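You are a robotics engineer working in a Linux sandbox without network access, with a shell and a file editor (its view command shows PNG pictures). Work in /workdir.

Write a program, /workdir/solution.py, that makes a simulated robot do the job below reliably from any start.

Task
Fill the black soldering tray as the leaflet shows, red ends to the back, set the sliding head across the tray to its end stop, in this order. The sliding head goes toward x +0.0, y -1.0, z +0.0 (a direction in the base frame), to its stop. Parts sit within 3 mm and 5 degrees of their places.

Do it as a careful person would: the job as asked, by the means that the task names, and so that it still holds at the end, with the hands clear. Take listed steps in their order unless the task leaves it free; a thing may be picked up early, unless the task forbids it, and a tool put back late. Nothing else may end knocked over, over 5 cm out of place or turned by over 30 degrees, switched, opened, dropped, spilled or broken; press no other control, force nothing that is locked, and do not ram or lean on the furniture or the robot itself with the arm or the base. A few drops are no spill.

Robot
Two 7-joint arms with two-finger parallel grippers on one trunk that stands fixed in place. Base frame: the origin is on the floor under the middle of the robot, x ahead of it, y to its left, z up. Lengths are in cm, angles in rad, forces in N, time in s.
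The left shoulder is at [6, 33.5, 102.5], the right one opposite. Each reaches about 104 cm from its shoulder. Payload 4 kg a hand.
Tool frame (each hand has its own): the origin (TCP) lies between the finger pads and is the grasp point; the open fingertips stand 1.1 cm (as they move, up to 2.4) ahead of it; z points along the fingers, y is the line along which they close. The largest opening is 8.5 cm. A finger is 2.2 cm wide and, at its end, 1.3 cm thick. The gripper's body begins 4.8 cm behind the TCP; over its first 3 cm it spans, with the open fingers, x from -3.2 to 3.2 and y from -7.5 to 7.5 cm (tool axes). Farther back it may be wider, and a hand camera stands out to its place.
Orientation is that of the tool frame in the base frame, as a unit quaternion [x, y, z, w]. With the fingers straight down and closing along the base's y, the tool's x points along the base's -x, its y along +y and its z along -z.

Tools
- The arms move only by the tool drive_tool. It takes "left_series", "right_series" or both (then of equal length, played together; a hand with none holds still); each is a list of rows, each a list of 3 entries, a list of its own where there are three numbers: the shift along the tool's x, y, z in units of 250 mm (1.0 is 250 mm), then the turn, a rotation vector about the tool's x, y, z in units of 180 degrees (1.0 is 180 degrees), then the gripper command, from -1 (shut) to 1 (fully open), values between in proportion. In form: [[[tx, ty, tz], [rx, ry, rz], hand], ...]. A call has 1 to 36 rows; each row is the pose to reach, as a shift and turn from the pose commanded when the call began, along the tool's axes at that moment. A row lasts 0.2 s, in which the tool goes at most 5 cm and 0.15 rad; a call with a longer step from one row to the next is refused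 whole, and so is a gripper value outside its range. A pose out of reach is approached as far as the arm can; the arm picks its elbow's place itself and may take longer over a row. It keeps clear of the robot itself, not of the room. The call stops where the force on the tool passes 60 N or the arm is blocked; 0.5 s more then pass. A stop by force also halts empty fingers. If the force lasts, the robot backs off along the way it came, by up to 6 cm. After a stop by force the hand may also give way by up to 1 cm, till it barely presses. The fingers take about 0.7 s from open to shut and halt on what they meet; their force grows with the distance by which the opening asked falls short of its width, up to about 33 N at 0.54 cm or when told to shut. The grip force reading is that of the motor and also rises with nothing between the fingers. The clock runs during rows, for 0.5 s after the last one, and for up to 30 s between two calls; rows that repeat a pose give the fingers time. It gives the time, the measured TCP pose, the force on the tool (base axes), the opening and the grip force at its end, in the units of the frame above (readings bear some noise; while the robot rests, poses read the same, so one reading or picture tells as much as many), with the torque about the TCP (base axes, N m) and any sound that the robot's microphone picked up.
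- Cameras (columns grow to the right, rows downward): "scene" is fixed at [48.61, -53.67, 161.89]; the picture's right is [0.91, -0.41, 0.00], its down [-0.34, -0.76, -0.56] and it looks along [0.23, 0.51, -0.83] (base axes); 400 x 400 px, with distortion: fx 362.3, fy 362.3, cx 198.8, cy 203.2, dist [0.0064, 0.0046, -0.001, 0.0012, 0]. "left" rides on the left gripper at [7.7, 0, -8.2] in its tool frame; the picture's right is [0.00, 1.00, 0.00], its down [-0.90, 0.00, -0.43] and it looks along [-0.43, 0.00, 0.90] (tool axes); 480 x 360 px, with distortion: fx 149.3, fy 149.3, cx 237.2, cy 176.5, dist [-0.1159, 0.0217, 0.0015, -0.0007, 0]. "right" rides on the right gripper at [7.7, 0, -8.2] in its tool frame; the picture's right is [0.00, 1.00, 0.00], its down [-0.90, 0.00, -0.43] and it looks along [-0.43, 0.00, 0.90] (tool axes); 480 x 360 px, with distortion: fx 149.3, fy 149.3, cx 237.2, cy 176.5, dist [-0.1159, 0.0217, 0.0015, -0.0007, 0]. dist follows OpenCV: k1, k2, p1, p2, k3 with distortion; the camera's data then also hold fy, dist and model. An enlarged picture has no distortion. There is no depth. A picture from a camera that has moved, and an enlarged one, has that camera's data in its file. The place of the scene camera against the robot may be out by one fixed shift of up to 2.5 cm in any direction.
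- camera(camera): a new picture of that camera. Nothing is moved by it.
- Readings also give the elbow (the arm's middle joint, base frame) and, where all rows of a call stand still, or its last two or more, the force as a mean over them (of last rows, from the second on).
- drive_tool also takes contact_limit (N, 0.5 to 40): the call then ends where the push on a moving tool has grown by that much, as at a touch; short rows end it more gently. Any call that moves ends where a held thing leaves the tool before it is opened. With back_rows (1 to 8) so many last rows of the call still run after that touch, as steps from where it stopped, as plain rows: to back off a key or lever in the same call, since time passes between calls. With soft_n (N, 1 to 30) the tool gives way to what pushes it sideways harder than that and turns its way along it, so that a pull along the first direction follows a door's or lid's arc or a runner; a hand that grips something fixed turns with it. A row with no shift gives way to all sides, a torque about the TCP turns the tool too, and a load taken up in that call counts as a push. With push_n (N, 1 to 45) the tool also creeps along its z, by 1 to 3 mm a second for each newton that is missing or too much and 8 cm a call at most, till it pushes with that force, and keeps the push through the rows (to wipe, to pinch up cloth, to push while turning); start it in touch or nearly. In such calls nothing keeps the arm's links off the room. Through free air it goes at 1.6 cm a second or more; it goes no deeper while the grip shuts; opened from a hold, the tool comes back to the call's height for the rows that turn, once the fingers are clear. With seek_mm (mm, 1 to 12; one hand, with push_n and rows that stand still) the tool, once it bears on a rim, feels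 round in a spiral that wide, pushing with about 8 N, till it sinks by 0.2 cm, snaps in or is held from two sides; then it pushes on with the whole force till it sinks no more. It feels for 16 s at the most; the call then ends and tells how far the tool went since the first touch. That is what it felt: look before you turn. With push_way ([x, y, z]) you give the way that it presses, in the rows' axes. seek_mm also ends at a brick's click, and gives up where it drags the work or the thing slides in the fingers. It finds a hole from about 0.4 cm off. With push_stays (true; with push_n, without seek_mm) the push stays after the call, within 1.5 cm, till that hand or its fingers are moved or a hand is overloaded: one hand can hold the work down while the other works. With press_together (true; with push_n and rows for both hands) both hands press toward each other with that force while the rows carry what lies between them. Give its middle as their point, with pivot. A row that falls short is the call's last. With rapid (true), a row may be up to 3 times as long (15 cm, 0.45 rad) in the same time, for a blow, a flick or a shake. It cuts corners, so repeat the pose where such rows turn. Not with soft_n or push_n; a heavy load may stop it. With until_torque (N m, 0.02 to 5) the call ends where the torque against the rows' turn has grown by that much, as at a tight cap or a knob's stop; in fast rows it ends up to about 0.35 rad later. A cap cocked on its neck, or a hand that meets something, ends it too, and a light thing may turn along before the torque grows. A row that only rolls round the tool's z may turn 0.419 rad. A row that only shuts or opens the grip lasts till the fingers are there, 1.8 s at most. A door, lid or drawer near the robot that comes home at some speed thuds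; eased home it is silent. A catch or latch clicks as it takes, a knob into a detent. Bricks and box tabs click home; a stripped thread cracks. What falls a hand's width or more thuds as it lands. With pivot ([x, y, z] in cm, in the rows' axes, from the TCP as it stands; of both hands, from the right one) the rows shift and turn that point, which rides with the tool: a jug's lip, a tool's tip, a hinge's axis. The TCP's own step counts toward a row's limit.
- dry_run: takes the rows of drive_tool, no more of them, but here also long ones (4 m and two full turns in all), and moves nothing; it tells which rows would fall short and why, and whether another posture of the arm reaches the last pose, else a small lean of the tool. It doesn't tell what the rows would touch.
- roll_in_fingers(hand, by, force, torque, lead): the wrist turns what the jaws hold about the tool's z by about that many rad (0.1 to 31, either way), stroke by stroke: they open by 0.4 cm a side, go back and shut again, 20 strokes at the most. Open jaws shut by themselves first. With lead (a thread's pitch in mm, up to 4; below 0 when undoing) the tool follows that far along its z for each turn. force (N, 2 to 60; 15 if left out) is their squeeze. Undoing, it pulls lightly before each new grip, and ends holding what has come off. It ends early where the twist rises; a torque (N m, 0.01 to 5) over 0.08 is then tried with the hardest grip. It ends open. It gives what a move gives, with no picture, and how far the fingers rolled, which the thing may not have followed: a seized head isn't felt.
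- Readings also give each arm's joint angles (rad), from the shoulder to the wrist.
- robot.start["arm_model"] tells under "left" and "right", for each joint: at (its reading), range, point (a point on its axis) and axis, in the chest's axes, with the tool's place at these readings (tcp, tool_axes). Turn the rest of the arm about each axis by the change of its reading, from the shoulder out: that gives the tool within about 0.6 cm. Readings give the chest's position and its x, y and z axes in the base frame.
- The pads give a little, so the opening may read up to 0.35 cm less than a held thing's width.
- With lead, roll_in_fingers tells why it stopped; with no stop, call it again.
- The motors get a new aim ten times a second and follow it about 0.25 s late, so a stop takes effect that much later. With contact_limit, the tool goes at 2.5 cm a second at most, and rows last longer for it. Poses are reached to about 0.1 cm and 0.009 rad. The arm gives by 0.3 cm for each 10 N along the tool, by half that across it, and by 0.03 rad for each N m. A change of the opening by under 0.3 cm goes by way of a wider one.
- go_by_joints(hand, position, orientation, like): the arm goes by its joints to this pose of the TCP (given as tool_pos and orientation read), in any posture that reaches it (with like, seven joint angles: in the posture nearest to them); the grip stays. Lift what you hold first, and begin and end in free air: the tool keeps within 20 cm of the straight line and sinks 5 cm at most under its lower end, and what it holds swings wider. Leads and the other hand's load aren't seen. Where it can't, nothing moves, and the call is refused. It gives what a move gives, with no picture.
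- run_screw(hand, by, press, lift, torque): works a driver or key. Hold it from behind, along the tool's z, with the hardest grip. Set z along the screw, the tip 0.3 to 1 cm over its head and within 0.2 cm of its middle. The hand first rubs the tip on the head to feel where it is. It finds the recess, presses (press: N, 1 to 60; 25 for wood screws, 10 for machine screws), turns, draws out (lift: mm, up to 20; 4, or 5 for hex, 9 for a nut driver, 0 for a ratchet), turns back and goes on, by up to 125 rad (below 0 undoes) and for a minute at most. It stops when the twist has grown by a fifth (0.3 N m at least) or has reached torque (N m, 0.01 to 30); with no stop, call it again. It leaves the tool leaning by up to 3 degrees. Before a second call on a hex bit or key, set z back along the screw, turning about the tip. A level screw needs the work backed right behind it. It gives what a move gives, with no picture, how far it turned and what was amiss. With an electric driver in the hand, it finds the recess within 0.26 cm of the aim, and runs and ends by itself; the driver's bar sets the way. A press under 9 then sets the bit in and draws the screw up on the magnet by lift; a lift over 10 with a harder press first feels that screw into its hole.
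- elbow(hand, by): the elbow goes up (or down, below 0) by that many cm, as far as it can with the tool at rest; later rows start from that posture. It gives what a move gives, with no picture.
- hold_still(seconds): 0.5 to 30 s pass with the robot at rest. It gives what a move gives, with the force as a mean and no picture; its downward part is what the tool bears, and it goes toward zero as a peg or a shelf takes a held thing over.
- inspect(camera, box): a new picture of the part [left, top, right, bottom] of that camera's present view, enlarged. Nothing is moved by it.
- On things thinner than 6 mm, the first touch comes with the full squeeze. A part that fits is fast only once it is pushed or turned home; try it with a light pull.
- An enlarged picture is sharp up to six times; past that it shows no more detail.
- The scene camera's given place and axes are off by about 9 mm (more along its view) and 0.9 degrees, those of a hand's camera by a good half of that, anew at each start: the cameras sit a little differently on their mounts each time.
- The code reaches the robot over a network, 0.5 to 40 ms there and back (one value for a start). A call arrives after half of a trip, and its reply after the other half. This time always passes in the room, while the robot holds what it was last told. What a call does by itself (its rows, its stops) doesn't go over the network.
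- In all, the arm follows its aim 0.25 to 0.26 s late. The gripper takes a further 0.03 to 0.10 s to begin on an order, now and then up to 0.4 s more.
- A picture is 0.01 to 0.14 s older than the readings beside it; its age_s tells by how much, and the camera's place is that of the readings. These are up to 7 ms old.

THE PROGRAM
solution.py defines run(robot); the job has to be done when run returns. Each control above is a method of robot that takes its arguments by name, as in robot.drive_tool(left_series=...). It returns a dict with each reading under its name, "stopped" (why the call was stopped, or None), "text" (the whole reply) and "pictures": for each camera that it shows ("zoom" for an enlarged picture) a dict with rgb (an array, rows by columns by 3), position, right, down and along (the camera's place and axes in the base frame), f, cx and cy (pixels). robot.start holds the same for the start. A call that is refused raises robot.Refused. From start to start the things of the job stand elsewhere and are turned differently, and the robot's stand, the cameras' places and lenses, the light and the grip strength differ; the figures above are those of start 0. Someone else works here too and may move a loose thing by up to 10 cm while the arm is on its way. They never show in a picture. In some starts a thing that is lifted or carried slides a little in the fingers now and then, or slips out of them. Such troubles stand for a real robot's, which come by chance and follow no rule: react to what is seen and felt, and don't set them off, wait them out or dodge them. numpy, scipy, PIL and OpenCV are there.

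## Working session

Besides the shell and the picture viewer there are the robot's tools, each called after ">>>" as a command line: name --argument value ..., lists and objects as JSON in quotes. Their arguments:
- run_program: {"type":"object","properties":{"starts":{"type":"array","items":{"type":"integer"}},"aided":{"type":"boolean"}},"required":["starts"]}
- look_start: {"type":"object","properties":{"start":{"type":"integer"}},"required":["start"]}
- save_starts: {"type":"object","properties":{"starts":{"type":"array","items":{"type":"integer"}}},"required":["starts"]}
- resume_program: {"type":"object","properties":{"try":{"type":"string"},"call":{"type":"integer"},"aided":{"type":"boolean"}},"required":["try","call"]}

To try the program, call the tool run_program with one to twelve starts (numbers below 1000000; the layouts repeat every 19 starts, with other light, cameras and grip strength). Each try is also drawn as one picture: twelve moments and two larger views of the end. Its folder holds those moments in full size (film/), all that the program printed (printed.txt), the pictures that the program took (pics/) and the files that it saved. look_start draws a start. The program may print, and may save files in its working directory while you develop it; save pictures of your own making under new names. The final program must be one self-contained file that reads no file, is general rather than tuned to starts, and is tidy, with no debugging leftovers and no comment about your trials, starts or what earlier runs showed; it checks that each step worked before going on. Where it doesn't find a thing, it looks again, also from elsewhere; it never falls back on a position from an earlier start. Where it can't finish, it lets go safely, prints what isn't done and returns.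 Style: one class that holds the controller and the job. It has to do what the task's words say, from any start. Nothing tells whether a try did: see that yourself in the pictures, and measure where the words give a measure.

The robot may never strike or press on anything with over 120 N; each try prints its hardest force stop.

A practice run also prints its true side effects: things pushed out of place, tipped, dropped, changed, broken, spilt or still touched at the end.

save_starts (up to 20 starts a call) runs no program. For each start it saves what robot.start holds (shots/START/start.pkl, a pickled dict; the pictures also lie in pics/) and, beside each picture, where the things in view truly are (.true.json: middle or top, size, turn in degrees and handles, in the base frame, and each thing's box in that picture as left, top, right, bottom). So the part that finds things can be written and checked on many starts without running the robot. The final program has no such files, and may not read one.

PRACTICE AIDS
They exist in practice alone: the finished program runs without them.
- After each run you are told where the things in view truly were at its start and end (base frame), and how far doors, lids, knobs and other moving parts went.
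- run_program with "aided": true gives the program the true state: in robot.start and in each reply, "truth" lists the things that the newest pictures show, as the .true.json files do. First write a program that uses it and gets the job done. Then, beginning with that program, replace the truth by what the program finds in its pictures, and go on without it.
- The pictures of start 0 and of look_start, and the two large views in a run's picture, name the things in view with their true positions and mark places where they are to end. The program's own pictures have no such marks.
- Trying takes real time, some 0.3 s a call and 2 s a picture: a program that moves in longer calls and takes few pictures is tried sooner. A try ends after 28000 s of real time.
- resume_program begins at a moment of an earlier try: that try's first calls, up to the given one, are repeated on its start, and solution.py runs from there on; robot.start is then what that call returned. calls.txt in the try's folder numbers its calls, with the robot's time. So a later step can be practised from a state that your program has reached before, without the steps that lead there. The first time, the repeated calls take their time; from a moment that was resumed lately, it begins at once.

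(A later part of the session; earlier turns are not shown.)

```bash
cd /workdir; cat dev/src/b_models.py
```

```text
# ---------------------------------------------------------------- the gripper

HANDS = ("left", "right")
SIDE = {"left": 1, "right": -1}
SHOULDER, WRIST, REACH = np.array([6, 33.5, 102.5]), 30.95, 72.9
FULL_OPENING = 8.5
MOUNT = frame((7.7, 0, -8.2), (0, -np.arctan2(.43, .9), 0)) @ flat(yaw=90)


def fingertip(opening):
    """How far the fingertips stand ahead of the TCP."""
    return np.sqrt(33.05 - (opening / 2 - .57) ** 2) - 3.3


def gripper_boxes(opening):
    """Pads, finger links and palm in the tool's frame; the slanting links are made of short pieces."""
    y, z = opening / 2, fingertip(opening)
    half = [(-1.1, 1.1, y, y + .8, z - 3.75, z), (-.8, .8, y, y + 1.3, z - 3.75, z - .45),
            (-1.5, 1.5, y, y + 1.4, z - 5, z - 3.6), (-.7, .7, y, y + 3.15, z - 5.7, z - 4.2),
            (-1.5, 1.5, 0, 2, -7.1, -4.8)]
    for y, z in np.linspace((1.27, -7.5), (y + .7, z - 4.2), 7)[1:-1]:
        half.append((-1.9, 1.9, y - .65, y + .65, z - .5, z + .45))
    return mirrored(half, 1)


@cache
def gripper_skin(opening):
    """Points on the hand, its fittings and the wrist, in the tool's frame."""
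    turns = np.arange(28) * np.pi / 14
    sections = [(2.1, 2.9, -5.8), (2.7, 3.7, -6.8), (3.2, 4.25, -7.8), (3.5, 4.25, -9)]
    sections += [(3.85, 3.85, z) for z in range(-10, -23, -1)] + [(4.7, 4.7, z) for z in range(-23, -38, -2)]
    rings = [np.c_[x * np.cos(turns), y * np.sin(turns), z + 0 * turns] for x, y, z in sections]
    fittings = [(6.5, 9.8, -1.4, 1.4, -11.7, -8.2), (3.8, 6.5, -.6, .6, -12.6, -10.4),
                (3.5, 8, -4.6, 4.6, -16.6, -14.2), (-5.4, -3, -1.5, 1.5, -12, -8.2)]
    return np.vstack(rings + [skin(box, .75) for box in gripper_boxes(opening)] + [skin(box, 1.2) for box in fittings])


def stretch(hand, tool):
    """The distance from the shoulder to the wrist."""
    return norm(carry(tool, (0, 0, -WRIST)) - SHOULDER * (1, SIDE[hand], 1))


def attitude(hand, tool):
    """A tool's lean, as a level rotation vector, and its yaw, counted the way that this wrist can turn."""
    lean = np.cross((0, 0, -1), tool[:3, 2])
    lean = unit(lean) * np.arctan2(norm(lean), -tool[2, 2])
    ahead = frame(turn=-lean)[:3, :3] @ tool[:3, 0]
    middle = -SIDE[hand] * np.radians(50)
    yaw = (np.arctan2(ahead[1], ahead[0]) - middle + np.pi) % (2 * np.pi) - np.pi + middle
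    return np.r_[lean[:2], yaw]


def reaches(hand, tool):
    return stretch(hand, tool) < REACH and -195 < SIDE[hand] * np.degrees(attitude(hand, tool)[2]) < 100


def between(hand, start, goal, step=3.0):
    """Tool poses along a straight way that starts and ends gently; the step is their mean spacing."""
    a, b = (np.r_[pose[:3, 3], attitude(hand, pose)] for pose in (start, goal))
    count = int(max(norm((b - a)[:3]) / step, (norm((b - a)[3:5]) + abs(b[5] - a[5])) / .09)) + 1
    shares = np.arange(1, count + 1) / count
    stations = a + (b - a) * (shares ** 2 * (3 - 2 * shares))[:, None]
    return [frame(s[:3], (s[3], s[4], 0)) @ leaning((0, 0, 0), np.degrees(s[5]), 0) for s in stations]


def grasps(body, depths, yaws, rolls=(0,), slides=(0,), best_lean=10):
    """Ways to pinch a box, with the fingertips down to some depth; the tool poses are in the box's frame."""
    corners, face, ways = skin(body, np.inf), skin((-1.1, 1.1, 0, 0, -2.4, 0), .1), []
    for yaw, roll, lean in product(yaws, rolls, range(-50, 51, 5)):
        turn = flat(yaw=yaw) @ frame(turn=(np.radians(roll), 0, 0)) @ leaning((0, 0, 0), 0, lean)
        axis = turn[:3, 1]
        width, span = 2 * body[2 * abs(axis[:2]).argmax() + 1], np.ptp(corners @ axis)
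        opening = round(span + (.7 if roll else 1.2), 1)
        pad = carry(turn, face + (0, 0, fingertip(span)))
        for depth, slide in product(depths, slides):
            rise = depth - pad[:, 2].min() + max(0, abs(axis[2]) * (opening / 2 + .8) - .2)
            pads = [pad + side * axis * width / 2 + (0, 0, rise) for side in (1, -1)]
            touching = [(pad[:, 2] > body[4]) & (pad[:, 2] < body[5]) for pad in pads]
            if max(pad[:, 2].min() for pad in pads) < body[5] - .25:
                x, y, _ = np.mean([pad[touch].mean(0) for pad, touch in zip(pads, touching)], 0) - slide * turn[:3, 0]
                bite = min(-face[touch, 2].mean() for touch in touching) + .1
                cost = .8 / bite + abs(lean - best_lean) / 20 + abs(roll) / 4 + abs((yaw + 45) % 90 - 45) / 10 + 3 * abs(slide)
                ways.append(Record(tool=shifted(turn, (-x, -y, rise)), width=width, opening=opening, bite=bite,
                                   up=np.array([0, 0, 1]), cost=cost))
    return ways


def sweeps():
    """Ways to set one finger of the wide-open hand behind a link, to sweep it out of a corner."""
    ways = []
    for yaw, lean, side in product(range(0, 360, 10), range(10, 51, 2), (1, -1)):
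        turn = leaning((0, 0, 0), yaw, lean)
        x, y, _ = carry(turn, (-.6, side * (FULL_OPENING / 2 - 1), fingertip(FULL_OPENING) - .3))
        rise = -.53 - carry(turn, (-1.1, 0, fingertip(FULL_OPENING)))[2]
        ways.append(Record(tool=shifted(turn, (-x, -y, rise)), width=None, opening=FULL_OPENING, bite=.35,
                           up=np.array([0, 0, 1]), cost=8 + lean / 20, sweep=-2.7 * side * turn[:3, 1]))
    return ways


def is_tumbled(part):
    return part.model is LINK and part.pose[2, 2] < .96


def tumbled_grasps(pose):
    """Ways to pinch a link that has fallen over, by its ends or, clear of its feet, by its walls."""
    corners, ways = carry(pose, skin(LINK.boxes[0], np.inf)), []
    heights = np.r_[corners[:, 2], carry(pose, skin(LINK.bounds * (1, 1, 1, 1, 1, -1), np.inf))[:, 2]] - pose[2, 3]
    for axis, half in ((0, .7), (1, .42)):
        x, y, z = pose[:3, axis]
        level = inv(pose) @ flat(pose[:3, 3], np.degrees(np.arctan2(-x, y)))
        for grasp in grasps((-.5, .5, -half, half, heights.min(), heights.max()), (heights.min() + .2,), (0, 180)):
            tool = level @ grasp.tool
            lift = max(0, -.5 - carry(tool, [(x, 0, fingertip(2 * half)) for x in (1.1, -1.1)])[:, 2].min()) * axis
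            if abs(z) < .45 and lift < .8:
                grasp.tool, grasp.up, grasp.cost = shifted(tool, (0, 0, lift)), level[:3, 2], 3 + .8 / grasp.bite
                ways.append(grasp)
    return ways


def set_down(place, model, hold, width):
    """How to leave a held part at a place: the tool's pose, and the tilt and the fall that the hand cannot spare it."""
    tool = place @ inv(hold)
    excess = max(0, np.arccos(np.clip(-tool[2, 2], -1, 1)) - np.radians(50 if tool[2, 0] > 0 else 30))
    tool = frame(place[:3, 3], unit(np.cross(tool[:3, 2], (0, 0, -1))) * excess) @ frame(-place[:3, 3]) @ tool
    lowest = carry(tool @ hold, skin(model.bounds, np.inf))[:, 2].min()
    fall = max(0, lowest - carry(tool, gripper_skin(round(width, 1)))[:, 2].min())
    return shifted(tool, (0, 0, place[2, 3] + model.bounds[4] - lowest + fall)), np.degrees(excess), fall


def crowding(room):
    """What it costs to grasp with so little room."""
    return 8 * max(0, .9 - room) + 25 * max(0, .2 - room)


def pinched(hold):
    """A part's pose in the tool's frame once the pads have squared and centred it."""
    axis = hold[:3, abs(hold[1, :3]).argmax()]
    swing = np.cross(axis, (0, np.sign(axis[1]), 0))
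    return frame(hold[:3, 3] * (1, 0, 1), unit(swing) * np.arcsin(norm(swing))) @ frame(turn=twist(hold)[3:])


# ---------------------------------------------------------------- edge models
# An edge sample is [point, tangent, face normal, colour, outline]. The colour (weights of log RGB)
# is stronger on the tangent's left. An outline counts only where it is seen against the background.

LIGHT, DARK = (1 / 3, 1 / 3, 1 / 3), (-1 / 3, -1 / 3, -1 / 3)
RED, GREEN, BLUE, COPPER, GOLD = (1, -1, 0), (-.5, 1, -.5), (-1, 0, 1), (.4, .8, -1.2), (0, 1, 0)


def segment(a, b, normal, colour, step, outline=False):
    a, b = np.array(a, float), np.array(b, float)
    count = max(1, round(norm(b - a) / step))
    return np.array([[*(a + (b - a) * (k + .5) / count), *unit(b - a), *normal, *colour, outline] for k in range(count)])


def polygon(corners, colour, step, outline=False):
    following = np.roll(corners, -1, 0)
    normal = unit(np.cross(corners, following).sum(0))
    return np.vstack([segment(a, b, normal, colour, step, outline) for a, b in zip(corners, following)])


def rectangle(x0, x1, y0, y1, z, colour, step, outline=False):
    return polygon([(x0, y0, z), (x1, y0, z), (x1, y1, z), (x0, y1, z)], colour, step, outline)


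def circle(centre, radius, colour, count=12):
    turns = np.arange(count) * 2 * np.pi / count
    ring = np.c_[np.cos(turns), np.sin(turns), 0 * turns] * radius / np.cos(np.pi / count)
    return polygon(centre + ring, colour, np.inf)


def bore(low, high, radius, colour):
    """The outlines of a hole along z through a plate."""
    samples = []
    for z, side in ((high, 1), (low, -1)):
        for sample in circle((0, 0, z), radius, colour, 20):
            point, tangent, normal = sample[:3], -side * sample[3:6], side * sample[6:9]
            samples += [np.r_[point, tangent, normal, colour, 1], np.r_[point, -tangent, np.cross(tangent, normal), colour, 1]]
    return np.array(samples)


def silhouette(boxes, colour, step):
    """The outlines of all faces of some boxes."""
    faces = []
    for box, axis, side in product(boxes, range(3), (0, 1)):
        ring = [(side, 0, 0), (side, 1, 0), (side, 1, 1), (side, 0, 1)][::1 if side else -1]
        corners = [[box[2 * k + end] for k, end in enumerate(np.roll(corner, axis))] for corner in ring]
        faces.append(polygon(corners, colour, step, True))
    return np.vstack(faces)


def shape(edges, boxes=(), **more):
    optional = {"key": None, "gripped": None, "seated": None}
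    return Record(edges=np.vstack(edges), boxes=np.reshape(boxes, (-1, 6)), **optional | more)


def pads_model(opening):
    """The outlines of the finger pads as the hand's camera sees them, about the point between the fingertips."""
    edges = []
    for side in (1, -1):
        inner, outer = side * opening / 2, side * (opening / 2 + .65)
        lines = [((.55, inner, 0), (-.55, inner, 0)), ((-1.1, inner, -.6), (-1.1, inner, -3)),
                 ((1, outer - side * .1, -.23), (1, inner + side * .1, -.23)), ((1.1, outer, -1.1), (1.1, outer, -.6))]
        edges += [segment(*line[::side], (.7, 0, -.7), DARK, .08) for line in lines]
    return shape(edges)


# ---------------------------------------------------------------- the machine and its parts
# The tray's frame has its origin in the tray's middle, level with the tops of the fences.
# A part has a coloured patch by which it is noticed, and a key feature that tells it from look-alikes.

COLUMNS, ROWS, POSTS = (9.3, 3.1, -3.1, -9.3), (3.16, -3.16), (13.1, -13.1)
BENCH, PLATE, FLOOR = -2.38, -1.93, -1.28


def tilts(*angles, count=8):
    """For each of some angles, the turns that tilt a thing by so much to every side."""
    ways = [(np.cos(a), np.sin(a), 0) for a in np.arange(count) * 2 * np.pi / count]
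    return [[frame(turn=np.radians(tilt) * np.array(way)) for way in ways[:count if tilt % 180 else 1]] for tilt in angles]


def tray_model():
    quarter = [(0, .2, 0, 1.86), (0, 1.2, 1.86, 2.26), (5.12, 6.52, 1.86, 2.26), (6.12, 6.52, 0, 1.86)]
    column = mirrored(mirrored([(*piece, -1.5, 0) for piece in quarter], 0), 1)
    fences = np.vstack([column + (0, 0, y, y, 0, 0) for y in COLUMNS])
    rim = mirrored(mirrored([(6.9, 7.39, 0, 14.98, -2, -.36), (0, 7.39, 14.5, 14.98, -2, -.36)], 0), 1)
    pins = [box for y in COLUMNS for box in ((-.2, .2, y - .7, y + .7, 0, .85), (-.18, .18, y - .18, y + .18, 0, 1.65))]
    posts = [(x - .3, x + .3, y - .3, y + .3, -.2, 1.65) for x, y in product(ROWS, POSTS)]
    edges = [rectangle(*box[:4], 0, LIGHT, .35, True) for box in fences]
    edges += [circle((x, y, -.245), .595, LIGHT) for x, y in product(ROWS, POSTS)]
    border = [rectangle(-7.39, 7.39, -14.98, 14.98, -.36, DARK, .8, True)]
    border += [rectangle(6.9, 7.39, y - 1.88, y + 1.88, -.36, RED, .6) for y in COLUMNS]
    return shape(edges + border, np.vstack([fences, rim, pins, posts]), border=shape(border))


def panel_model():
    """A solar panel, with its red end toward +x."""
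    bounds = np.array([-2.9, 2.9, -1.8, 1.8, -.15, .15])
    band, cell = rectangle(2.11, 2.88, -1.79, 1.79, .16, RED, .3), rectangle(-2.01, 2.1, -1.59, 1.59, .16, BLUE, .4)
    tabs = [rectangle(x - .24, x + .24, -.66, .66, .16, GOLD, .17) for x in (2.5, -2.5)]
    return shape([band, cell, *tabs], bounds, name="panel", bounds=bounds, turns=(0,), swing=.08, key=shape([band]),
                 patch=Record(hues=(-15, 13), lengths=(2.4, 4.6), width=.3, centre=(2.5, 0, .15), yaws=(90, -90)),
                 grasps=grasps(bounds, (-.8, -.45, -.13), (0, 180, 90, -90), slides=(0, .7, -.7)),
                 rests=tilts(0, 15, 30), usual=(-14, 8))


def link_model():
    """A copper link: a bridge on two feet, with its channel along x. Between the fingers, its hole is not dark."""
    sides = mirrored([(-.69, .69, .28, .415, -.69, .56), (-.69, .69, .28, .935, -.69, -.6)], 1)
    boxes = np.vstack([(-.69, .69, -.415, .415, .55, .64), sides])
    pierced = mirrored(mirrored([(.29, .69, 0, .415, .55, .64), (0, .69, .275, .415, .55, .64)], 0), 1)
    outline, hole = silhouette(boxes, COPPER, .15), circle((0, 0, .68), .268, DARK, 20)
    rim = silhouette(boxes, COPPER, .1)
    rim = rim[(rim[:, 2] > .5) | (abs(rim[:, 0]) > .45) & (abs(rim[:, 1]) > .3)]
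    yaws = [a + b for a in range(0, 360, 90) for b in range(-30, 31, 10)]
    upright = grasps((-.7, .7, -.42, .42, -.7, .7), (-.45,), yaws, (0, 10, -10, 17, -17, 24, -24),
                     slides=(0, .5), best_lean=30)
    return shape([outline, hole], boxes, name="link", turns=(0, 180), swing=.05, key=shape([hole]),
                 gripped=shape([rim, bore(.55, .68, .268, COPPER)], np.vstack([pierced, sides])),
                 bounds=np.array([-.7, .7, -.95, .95, -.7, .7]),
                 patch=Record(hues=(12, 45), lengths=(1.1, 3.4), width=.85, centre=(0, 0, 0), yaws=range(0, 180, 10)),
                 grasps=upright,
                 rests=[*tilts(0, 180), *tilts(113, count=2), *tilts(90, count=4), *tilts(25, 50, 70, 135, 155)],
                 usual=(5, 33))


def bar_model():
    """A green hold-down bar, lying along x, with a hole near each end. Once it is seated, posts fill the holes."""
    bounds = np.array([-14.1, 14.1, -.695, .695, -.6, .6])
    outline = [silhouette([bounds], GREEN, .4), silhouette(mirrored([(13.7, *bounds[1:])], 0), GREEN, .12)]
    holes = [circle((x, 0, .6), .385, DARK, 20) for x in POSTS]
    return shape(outline + holes, bounds, name="bar", bounds=bounds, turns=(0, 180), swing=.04, key=shape(holes),
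                 seated=shape(outline, bounds), rests=tilts(0), usual=(0, -32), grasps=grasps(bounds, (-.4,), (0, 180)),
                 patch=Record(hues=(115, 165), lengths=(20, 33), width=.8, centre=(0, 0, .3), yaws=(0,)))


TRAY, PANEL, LINK, BAR, SWEEPS = tray_model(), panel_model(), link_model(), bar_model(), sweeps()

# The rail with its stops, the sliding head at the start of its way, and the leaflet's corner behind them.
HEAD_START, HEAD_STOP = 23, -18
RAIL = np.array([(10, 13, -24, 27.5, -2.1, 3.6), (10.2, 12.8, -24, -21.6, 3, 5.1), (10.2, 12.8, 25.6, 26.9, 3, 5.1)])
SPOOL = [(10.15 - 2.55 * np.cos(a), 10.15 + 2.55 * np.cos(a), 21.4, 24.6, 8.6, 11.2 + 2.55 * np.sin(a + .2))
         for a in np.arange(8) * .2]
HEAD = np.array([(9.2, 13.7, 20.5, 25.5, 1.3, 4.7), (10.1, 12.8, 21.7, 24.3, 4.7, 8.6), (0, 12.8, 21.7, 24.3, 7, 8.6),
                 (9.5, 10.7, 21.1, 24.9, 7.4, 11.9), (-1.9, 7.1, 21.1, 24.9, 7.1, 11.7), (-1.5, 4.5, 20, 25.5, 1.6, 9),
                 (-1.5, 1.5, 21.5, 24.5, 11.5, 17), (-2, 2, 21, 25, 17, 18.1), *SPOOL])
MACHINE = np.vstack([RAIL, HEAD, (21, 60, -26, 14, -2, 25)])
FIXTURES = np.vstack([MACHINE, TRAY.boxes])
GROUND = np.array([(-90, 90, -90, 90, -9, BENCH), (-7.8, 13.5, -23.2, 28.3, -9, PLATE), (-7.4, 7.4, -15, 15, -9, FLOOR)])
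# The piece of the rack, with its two ribs, under a panel that lies on it.
RACK = np.array([(-3.4, 3.4, -3.4, 3.4, -2, -1.1), *mirrored([(1.6, 2.1, -3.4, 3.4, -2, -.15)], 0)])
# What a travelling hand keeps clear of: the machine, and whatever stands on the bench or lies in the tray.
CLUTTER = np.vstack([grown(MACHINE, .7), (-21, 60, -90, 90, -9, -.6), (-7.4, 7.4, -15, 15, -2, 1.7),
                     (-13, -3, -60, -44, -2, 5), (-21, 60, -90, -53, -2, 14)])
```

```bash
cd /workdir; cat dev/src/c_vision.py
```

```text
# ---------------------------------------------------------------- pictures

def pixels(view, points):
    seen = carry(view.world, points)
    return view.centre + view.focus * seen[..., :2] / seen[..., 2:].clip(min=.1)


def on_level(view, spots, height):
    """Where the lines of sight through some pixels meet a level plane."""
    rays = np.c_[(np.atleast_2d(spots) - view.centre) / view.focus, np.ones(len(np.atleast_2d(spots)))]
    rays = rays @ view.world[:3, :3]
    return view.eye + rays * (height - view.eye[2]) / rays[:, 2:].clip(max=-1e-3)


def shades(view, spots):
    """The log colours at some rows of pixels."""
    spots = spots.astype(np.float32)
    return cv2.remap(view.image, spots[..., 0], spots[..., 1], cv2.INTER_LINEAR, borderMode=cv2.BORDER_REPLICATE)


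def in_sight(view, points, screens=()):
    spots = pixels(view, points)
    seen = ((spots > 3) & (spots < np.array(view.image.shape[1::-1]) - 4)).all(1)
    for pose, boxes in [*view.screens, *screens]:
        seen &= ~crosses(carry(inv(pose), view.eye), carry(inv(pose), points), boxes)
    return seen


def shown_edges(view, model, pose, screens=()):
    """The edge samples of a model that a view should show, and their normals in the picture."""
    eye, edges = carry(inv(pose), view.eye), model.edges
    rays = unit(eye - edges[:, :3])
    facing, beyond = (rays * edges[:, 6:9]).sum(1), (rays * np.cross(edges[:, 3:6], edges[:, 6:9])).sum(1)
    spaced = np.arange(len(edges)) * .618 % 1 < 1.2 * np.hypot(facing, beyond)
    edges = edges[np.where(edges[:, 12], (facing > 0) & (beyond <= 0), facing > .35) & spaced]
    edges = edges[in_sight(view, carry(pose, edges[:, :3]), screens)]
    points, tangents, normals = edges[:, :3], edges[:, 3:6], edges[:, 6:9]
    beside = points + .02 * np.cross(tangents, normals)
    inner = (edges[:, 12] > 0) & crosses(eye, 2 * beside - eye, model.boxes)
    edges = edges[~inner & ~crosses(eye, points + .02 * normals, model.boxes)]
    along = unit(pixels(view, carry(pose, edges[:, :3] + .01 * edges[:, 3:6])) - pixels(view, carry(pose, edges[:, :3])))
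    return edges, np.c_[-along[:, 1], along[:, 0]]


def scale(view, points):
    """Pixels per cm at some points."""
    return view.focus / np.median(carry(view.world, points)[:, 2])


def sweep(view, model, poses, reach, step, screens=(), ways=((1, 0, 0), (0, 1, 0))):
    """The best of some poses, each tried with shifts along some ways, and its score."""
    steps = np.arange(-round(reach / step), round(reach / step) + 1) * step
    shifts = np.array(list(product(steps, repeat=len(ways)))) @ np.array(ways)
    best = (poses[0], -1)
    for pose in poses:
        edges, normals = shown_edges(view, model, pose, screens)
        if len(edges) < 8:
            continue
        points = carry(pose, edges[:, :3])
        spots = pixels(view, points[:, None] + shifts)
        across = normals[:, None] * max(1, .7 * step * scale(view, points))
        contrast = (shades(view, spots - across) - shades(view, spots + across)) @ edges[:, 9:12, None]
        scores = np.tanh(contrast[..., 0] / .4).mean(0) - .01 * norm(shifts, axis=1) / reach
        if scores.max() > best[1]:
            best = (shifted(pose, shifts[scores.argmax()]), scores.max())
    return best


def find_edges(view, model, pose, reach, screens):
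    """Where the picture shows each edge sample, searched along its normal."""
    edges, normals = shown_edges(view, model, pose, screens)
    if len(edges) == 0:
        return Record(view=view, points=edges[:, :3], spots=normals, normals=normals, count=0, slack=1)
    points = carry(pose, edges[:, :3])
    spots, density = pixels(view, points), scale(view, points)
    reach = max(2, reach * density)
    offsets = np.arange(-reach - 2, reach + 2.25, .5)
    lines = spots[:, None] + offsets[:, None] * normals[:, None]
    along = 1.5 * normals[:, None, ::-1] * (1, -1)
    profile = sum(shades(view, lines + k * along) for k in (-1, 0, 1)) / 3
    rows, offsets = np.arange(len(edges)), offsets[2:-2]
    contrast = ((profile[:, :-4] - profile[:, 4:]) @ edges[:, 9:12, None])[..., 0]
    chosen = (contrast * np.exp(-.5 * (offsets / reach) ** 2) * (abs(offsets) <= reach)).argmax(1)

    # Blur shifts an edge of the log picture toward its dark side, so it is placed by the plain values.
    slope = np.exp(profile[:, :-4]) - np.exp(profile[:, 4:])
    slope = (slope @ unit(slope[rows, chosen])[..., None])[..., 0]
    peak = (slope * (abs(offsets - offsets[chosen, None]) <= 1.5)).argmax(1).clip(1, len(offsets) - 2)
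    before, top, after = (slope[rows, peak + k] for k in (-1, 0, 1))
    found = (contrast[rows, chosen] > .06) & (top >= before) & (top >= after)
    offset = offsets[peak] + .5 * ((before - after) / (2 * (before - 2 * top + after) - 1e-9)).clip(-1, 1)
    return Record(view=view, points=edges[found, :3], spots=(spots + offset[:, None] * normals)[found],
                  normals=normals[found], count=len(edges), slack=max(1, .035 * density))


def fit(views, model, pose, spread, reaches=(.4, .25, .12, .06), screens=()):
    """Fit a model to the edges in some views; gives its pose and the share of its edges that were found.

    The spread tells how far (cm, rad) each of its six freedoms is likely to be from the given pose.
    """
    first, stiffness = pose, 1 / np.array(spread, float) ** 2
    for reach in reaches:
        finds = [find_edges(view, model, pose, reach, screens) for view in views]
        if sum(len(find.points) for find in finds) < 8:
            return first, 0.0

        def misses(at):
            return np.concatenate([((pixels(f.view, carry(at, f.points)) - f.spots) * f.normals).sum(1) / f.slack
                                   for f in finds])

        for _ in range(4):
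            miss = misses(pose)
            slopes = np.stack([(misses(pose @ frame(e[:3], e[3:])) - miss) / 1e-4 for e in 1e-4 * np.eye(6)], 1)
            weights = 1 / (1 + (miss / max(.5, 1.5 * np.median(abs(miss)))) ** 2)
            step = -np.linalg.solve(slopes.T @ (slopes * weights[:, None]) + np.diag(stiffness),
                                    slopes.T @ (weights * miss) + stiffness * twist(inv(first) @ pose))
            pose = pose @ frame(step[:3], step[3:])
    return pose, (abs(miss) < 1).sum() / sum(find.count for find in finds)


def coloured(view, hues, saturation):
    """Which pixels of a view lie within some range of hues."""
    hue, vividness, brightness = np.moveaxis(view.hsv, 2, 0)
    return ((2. * hue - hues[0]) % 360 <= hues[1] - hues[0]) & (vividness > saturation) & (brightness > 40)


def patches(view, patch, height):
    """The middles and directions of the spots in a view that have a certain colour and size."""
    _, labels, sizes, _ = cv2.connectedComponentsWithStats(coloured(view, patch.hues, 50).astype(np.uint8))
    for label in np.flatnonzero(sizes[1:, cv2.CC_STAT_AREA] > 30) + 1:
        points = on_level(view, np.argwhere(labels == label)[:, ::-1], height)
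        middle, sides, yaw = cv2.minAreaRect(points[:, :2].astype(np.float32))
        if patch.lengths[0] < max(sides) < patch.lengths[1] and min(sides) > patch.width:
            yield np.r_[middle, height], yaw + 90 * (sides[1] > sides[0])


def locate(view, model, guesses, reach, spread, screens=(), **options):
    """The pose near one of some guesses that suits a view best, and how well it does."""
    pose, _ = sweep(view, model, guesses, reach, .1, screens, **options)
    pose, quality = fit([view], model, pose, spread, (.3, .2, .12, .06), screens)
    if model.key and len(shown_edges(view, model.key, pose, screens)[0]) > 12:
        if fit([view], model.key, pose, (.02, .02, .02, .01, .01, .01), (.06,), screens)[1] < .5:
            quality /= 2
    return pose, quality


def readings(view, model, places, yaw, reach):
    """For each way in which a part can rest, its pose near some places that suits a view best, and how well."""
    for rests in model.rests:
        guesses = [flat(place, yaw + turn) @ rest @ frame(np.negative(model.patch.centre))
                   for place, turn, rest in product(places, model.patch.yaws, rests)]
        yield locate(view, model, guesses, reach, (.8, .8, .8, .1, .1, .2))


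def identify(view, model, place, yaw):
    """The pose of the part whose coloured patch is seen at some place, and how well it suits the view."""
    rises = (-1.2, 0, 1.2) if model.bounds[1] > 1 else (0,)
    places = [on_level(view, pixels(view, place), place[2] + rise)[0] for rise in rises]
    best = (None, -1)
    for reading in readings(view, model, places, yaw, .4):
        best = max(best, reading, key=lambda find: find[1])
        if best[1] > .82:
            break
    return best


def reconcile(views, model, place):
    """The pose of a small part near some place that suits several views best, and how well it does."""
    best = (frame(place), 0)
    for pose, quality in [reading for view in views for reading in readings(view, model, [place], 0, .9)]:
        if quality < .6:
            continue
        finds = [locate(view, model, [pose], 1.2, (.3, .3, .3, .03, .03, .03)) for view in views]
        quality = np.mean([find[1] for find in finds])
        if quality > best[1]:
            rays = [unit(find[0][:3, 3] - view.eye) for view, find in zip(views, finds)]
            weights = [np.eye(3) - .97 * np.outer(ray, ray) for ray in rays]
            middle = np.linalg.solve(sum(weights), sum(w @ find[0][:3, 3] for w, find in zip(weights, finds)))
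            best = (shifted(pose, middle - pose[:3, 3]), quality)
    return best
```

```bash
cd /workdir; cat dev/src/d_robot.py
```

```text
# ---------------------------------------------------------------- the job

class Mishap(Exception):
    """A step did not go as planned."""


class TrayJob:
    POSTURE = [0.3, 0.5, -0.1, 1.4, 0.0, 1.1, -0.3]
    ABOVE, HOVER = (0, 0, 4.2), (0, 0, 3.4)
    SPOTS = [(-14, 8), (-14, 28), (-14, -10), (0, 35), (17, 27), (0, -32), (0, 8), (0, -8), (-14, -30),
             (14, 40), (14, -36), (-6, 46), (-4, -44)]

    def __init__(self, robot):
        self.robot = robot
        self.state = robot.start
        self.lens = {hand: robot.start["pictures"][hand] for hand in HANDS}
        self.mount = {hand: MOUNT for hand in HANDS}
        self.tool = {hand: self.reading(hand) for hand in HANDS}
        self.averaged = {hand: 1 for hand in HANDS}
        self.asked = {hand: FULL_OPENING for hand in HANDS}
        self.hand = "left"
        self.tray = self.held = self.sought = None
        self.ground, self.searches = GROUND, 0
        self.loose, self.vacated, self.failed = [], [], []
        self.slots = [Record(model=model, pose=pose, filled=False) for model, pose in
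                      [(PANEL, flat((ROWS[0], y, -.32))) for y in COLUMNS]
                      + [(PANEL, flat((ROWS[1], y, -.32))) for y in COLUMNS[::-1]]
                      + [(LINK, flat((0, y, .53), 90)) for y in COLUMNS]
                      + [(BAR, flat((x, 0, .43), 90)) for x in ROWS]]

    # ------------------------------------------------------------ plain moves of the working hand

    def reading(self, hand):
        return frame(self.state[f"{hand}_tool_pos"], Rotation.from_quat(self.state[f"{hand}_orientation"]).as_rotvec())

    def here(self):
        return self.tool[self.hand]

    def opening(self):
        return float(np.clip(self.state[f"{self.hand}_gripper_width"], 0, FULL_OPENING))

    def arrive(self, aim):
        """Take in a move's result. The arm is steadier than its readings, so they only nudge the known pose."""
        hand, reading = self.hand, self.reading(self.hand)
        arrived = not self.state["stopped"] and distance(reading, aim) < .7 and angle(reading, aim) < 3
        self.averaged[hand] = min(self.averaged[hand] + 1, 15) if arrived else 1
        nudge = twist(inv(aim) @ reading) / self.averaged[hand]
        self.tool[hand] = aim @ frame(nudge[:3], nudge[3:])
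        if self.held and self.opening() < self.held.width - .55:
            self.held = None
            raise Mishap("a part slipped out of the fingers")
        return arrived

    def command(self, control, **arguments):
        try:
            return getattr(self.robot, control)(**arguments)
        except self.robot.Refused as refusal:
            raise Mishap(f"the robot refused a call ({refusal})") from refusal

    def drive(self, poses, **options):
        """Drive through some poses, one row each; tells whether the tool got to the last."""
        grip = 2 * self.asked[self.hand] / FULL_OPENING - 1
        for first in range(0, len(poses), 36):
            batch = poses[first:first + 36]
            steps = [twist(inv(self.here()) @ pose) for pose in batch]
            rows = [[(step[:3] / 25).tolist(), (step[3:] / np.pi).tolist(), grip] for step in steps]
            self.state = self.command("drive_tool", **{f"{self.hand}_series": rows}, **options)
            if not self.arrive(batch[-1]):
                return False
        return True

    def move(self, goal):
        return self.drive(between(self.hand, self.here(), goal) + [goal])

    def feel(self, legs, force, wobble=0.0, soft=30):
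        """Creep along some legs, each a goal and a step, until something is touched; gives the distance left.

        The arm follows its rows most exactly in the soft mode, by default so stiff that it does not give way.
        """
        poses = [self.here()]
        for goal, step in legs:
            start = poses[-1]
            way = twist(inv(start) @ goal)
            count = int(max(norm(way[:3]) / step, norm(way[3:]) / .05)) + 1
            poses += [start @ frame(way[:3] * k / count, way[3:] * k / count) for k in range(1, count + 1)]
        for k in range(2, count):
            poses[-k] = shifted(poses[-k], wobble * np.array([np.cos(k), np.sin(k), 0]))
        self.drive(poses[1:], contact_limit=force, soft_n=soft)
        return float((self.here() - goal)[:3, 3] @ unit((start - goal)[:3, 3]))

    def set_opening(self, opening):
        self.asked[self.hand] = opening
        self.drive([self.here()])

    def home_pose(self):
        return leaning((46, 35 * SIDE[self.hand], 105), 0, 10)

    def untwist(self):
        """Bring the arm into the posture from which it works."""
        goal = self.home_pose()
        self.state = self.command("go_by_joints", hand=self.hand, position=goal[:3, 3].tolist(), like=self.POSTURE,
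                                  orientation=Rotation.from_matrix(goal[:3, :3]).as_quat().tolist())
        self.arrive(goal)

    def use(self, hand):
        """Make a hand the working one, once the other is out of the way."""
        if hand != self.hand:
            self.travel(self.home_pose())
            self.hand = hand

    # ------------------------------------------------------------ travelling

    def room(self, tool, boxes, opening=None):
        """How far the hand, with what it holds, stays from some boxes in the tray's frame."""
        points = gripper_skin(round(opening or max(self.opening(), self.asked[self.hand]), 1))
        if self.held and not opening:
            points = np.vstack([points, carry(self.held.hold, skin(self.held.model.bounds, 1))])
        return gap(carry(inv(self.tray) @ tool, points), boxes)

    def is_free(self, start, goal, tight):
        """Whether a straight way keeps clear of things; near some tight places, it need only be no tighter."""
        longest = max(REACH, stretch(self.hand, start), stretch(self.hand, goal)) + .01
        return all(stretch(self.hand, pose) < longest
                   and self.room(pose, CLUTTER) > min(1, *(room - .2 + .08 * distance(pose, end) for end, room in tight))
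                   for pose in between(self.hand, start, goal, 1.5))

    def stations(self, pose):
        """Places by way of which the hand may come to a pose or leave it."""
        side, (x, y, z) = SIDE[self.hand], self.on_tray(pose)
        shifts = [(0, 0, 2), (0, 0, 5), (0, 0, 10), (-3, 0, 16), (-5, 0, 24), (0, 5 * side, 0), (0, 10 * side, 1)]
        shifts += [(front - x, aside - y, max(0, 4.5 - z)) for front in (-9.5, -13) for aside in (y, 14, 34 * side)]
        places = [shifted(pose, shift) for shift in shifts] + [pose @ frame((0, 0, -back)) for back in (8, 16, 24)]
        return [place for place in places if stretch(self.hand, place) < REACH + .3 and self.room(place, CLUTTER) > .8]

    def route(self, goal):
        """Tool poses along the shortest and lowest way found that keeps clear of the machine."""
        start = self.here()
        tight = [(end, self.room(end, CLUTTER)) for end in (start, goal)]
        places = [start, goal, *self.stations(start), *self.stations(goal)]
        queue, reached = [(0, 0, [0])], set()
        while queue:
            _, length, way = heappop(queue)
            last = places[way[-1]]
            if way[-1] in reached or reached and not self.is_free(places[way[-2]], last, tight):
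                continue
            if last is goal:
                return [pose for a, b in zip(way, way[1:]) for pose in between(self.hand, places[a], places[b])] + [goal]
            reached.add(way[-1])
            for k, place in enumerate(places):
                further = length + 3 + norm((place - last)[:3, 3] * (1, 1, 3 if self.held else 1))
                heappush(queue, (further + distance(place, goal), further, way + [k]))
        raise Mishap("there is no clear way for the hand")

    def withdraw(self):
        """Feel the way up into the open, if the hand is down among things."""
        if self.room(self.here(), CLUTTER) < 1:
            places = [shifted(self.here(), (0, 0, 3.8)), self.here() @ frame((0, 0, -4.5))]
            self.feel([(max(places, key=lambda place: min(1, self.room(place, MACHINE))), .5)], 12)

    def travel(self, goal):
        """Go to a pose; an arm that gets stuck on the way is brought back into its usual posture first."""
        if self.drive(self.route(goal)):
            return
        self.withdraw()
        self.drive(self.route(shifted(self.here(), (self.home_pose() - self.here())[:3, 3])))
        if distance(self.here(), self.home_pose()) < 8:
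            self.untwist()
        if not self.drive(self.route(goal)):
            raise Mishap("the arm did not get through")

    # ------------------------------------------------------------ looking

    def look(self, point, radius):
        """An enlarged picture of the surroundings of a point."""
        lens, tool = self.lens[self.hand], self.here()
        world = inv(tool @ self.mount[self.hand])
        x, y, depth = carry(world, point)
        off = np.array([x, y]) / depth
        squeeze = 1 + lens["dist"][0] * (off @ off) + lens["dist"][1] * (off @ off) ** 2
        size = np.array(lens["rgb"].shape[1::-1])
        half = size / size[1] * np.clip(lens["f"] * np.arctan(radius / depth), 27, size[1] / 2 - 1)
        middle = np.clip((lens["cx"], lens["cy"]) + lens["f"] * off * squeeze, half, size - half)
        box = [int(side) for side in (*(middle - half), *(middle + half))]
        picture = self.command("inspect", camera=self.hand, box=box)["pictures"]["zoom"]
        rgb = cv2.GaussianBlur(picture["rgb"].astype(np.float32), (0, 0), .7)
        screens = [(tool, gripper_boxes(self.opening()))] + ([] if self.tray is None else [(self.tray, MACHINE)])
        return Record(image=np.log(rgb + 20), hsv=cv2.cvtColor(rgb.astype(np.uint8), cv2.COLOR_RGB2HSV),
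                      focus=picture["f"], centre=np.array([picture["cx"], picture["cy"]]), world=world,
                      eye=inv(world)[:3, 3], tool=tool, screens=screens)

    def viewpoints(self, point, away, leans=(20, 30, 40, 50), yaws=(0, -30, 30, -60, 60, -90)):
        """Tool poses from which the camera sees a point from so far away."""
        sight = carry(MOUNT, away * unit(np.array([0, -.12, 1])))
        for lean, yaw in product(leans, yaws):
            pose = leaning((0, 0, 0), yaw * SIDE[self.hand], lean)
            pose[:3, 3] = point - carry(pose, sight)
            eye, aim = carry(inv(self.tray), [(pose @ MOUNT)[:3, 3], point])
            if (stretch(self.hand, pose) < REACH - .8 and self.room(pose, CLUTTER) > 1.2
                    and not crosses(eye, aim[None], grown(MACHINE, .8))[0]):
                yield pose

    def find_fingertips(self):
        """The pose of the point between the open fingertips, in the camera's frame."""
        best = Record(quality=0)
        for x, y in ((62, 38), (56, 44), (66, 30), (58, 22)):
            self.move(leaning((x, y * SIDE[self.hand], 104), 0, 28))
            model, tips = pads_model(self.opening()), self.here() @ frame((0, 0, fingertip(self.opening())))
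            view = self.look(carry(tips, (0, 0, -.7)), 5.5)
            view.screens = []
            tips, _ = sweep(view, model, [tips @ frame((0, 0, z)) for z in np.arange(-2, 2.1, .2)], 1.5, .1)
            tips, quality = fit([view], model, tips, (1, 1, 1, .003, .003, .03), (.25, .12, .06))
            self.note("pads", quality, twist(inv(view.tool) @ tips))
            if quality > best.quality:
                best = Record(quality=quality, pose=view.world @ tips)
            if quality > .8:
                break
        if best.quality < .5:
            raise Mishap("the camera does not show the fingers")
        return best.pose

    def find_tray(self):
        """Search the bench for the tray, from one place after another."""
        for x, y in ((52, 8), (52, -5), (58, 25), (45, 12)):
            self.move(leaning((x, y * SIDE[self.hand], 104), 0, 25))
            guess = flat((x + 18, 0, 76))
            view = self.look(guess[:3, 3], 35)
            pose, _ = sweep(view, TRAY.border, [guess @ flat(yaw=yaw) for yaw in range(-15, 16, 5)], 22, .6)
            pose, quality = fit([view], TRAY.border, pose, (3, 3, 3, .005, .005, .1), (1.5, 1, .5, .3))
            self.note("tray", quality, twist(pose))
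            if quality > .55:
                return pose
        raise Mishap("the tray is not to be found")

    def calibrate(self):
        """Work out how the camera sits on the hand, and where the tray stands, from views of fingers and tray."""
        side, sightings = SIDE[self.hand], []
        tips, tips_on_tool = self.find_fingertips(), np.array([0, 0, fingertip(self.opening())])
        first = self.mount[self.hand] = shifted(MOUNT, tips_on_tool - (MOUNT @ tips)[:3, 3])
        if self.tray is None:
            self.tray = self.find_tray()
        for place, yaw, lean in (((-6, 3, 11), 0, 20), ((-1, 2, 11), -90, 22), ((-6, 2, 11), -170, 5),
                                 ((-8, 6, 9), -30, 30), ((-5, 4, 10), 45, 12)):
            self.travel(leaning(carry(self.tray, np.multiply(place, (1, side, 1))), yaw * side, lean))
            view = self.look(self.tray[:3, 3], 15)
            pose, _ = sweep(view, TRAY, [shifted(self.tray, (0, 0, z)) for z in (0, -.4, .4, -.8, .8)], 1.6, .2)
            pose, quality = fit([view], TRAY, pose, (1, 1, 1, .01, .01, .03), (.3, .2, .12, .06))
            self.note("sighting", quality, twist(pose))
            if quality > .5:
                sightings.append((view.tool, view.world @ pose))
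            if len(sightings) == 4:
                break
        if len(sightings) < 3:
            raise Mishap("the tray is not seen well enough")

        def unpack(x):
            return first @ frame(x[:3], x[3:6]), flat(x[6:9], x[9])

        def misses(x):
            mount, tray = unpack(x)
            seen = [twist(inv(tray) @ tool @ mount @ pose) * (1, 1, 1, 15, 15, 30) for tool, pose in sightings]
            fingers = twist(mount @ tips)
            return np.concatenate([*seen, 3 * (fingers[:3] - tips_on_tool), [fingers[3:] @ (-18, 0, 24)]])

        result = least_squares(misses, np.r_[np.zeros(6), self.tray[:3, 3], 0], loss="soft_l1", f_scale=.1)
        self.mount[self.hand], self.tray = unpack(result.x)
        self.note("calib", self.hand, result.x, np.sqrt((result.fun[:-4].reshape(-1, 6) ** 2).mean(0)), len(sightings), result.fun[-4:])
```

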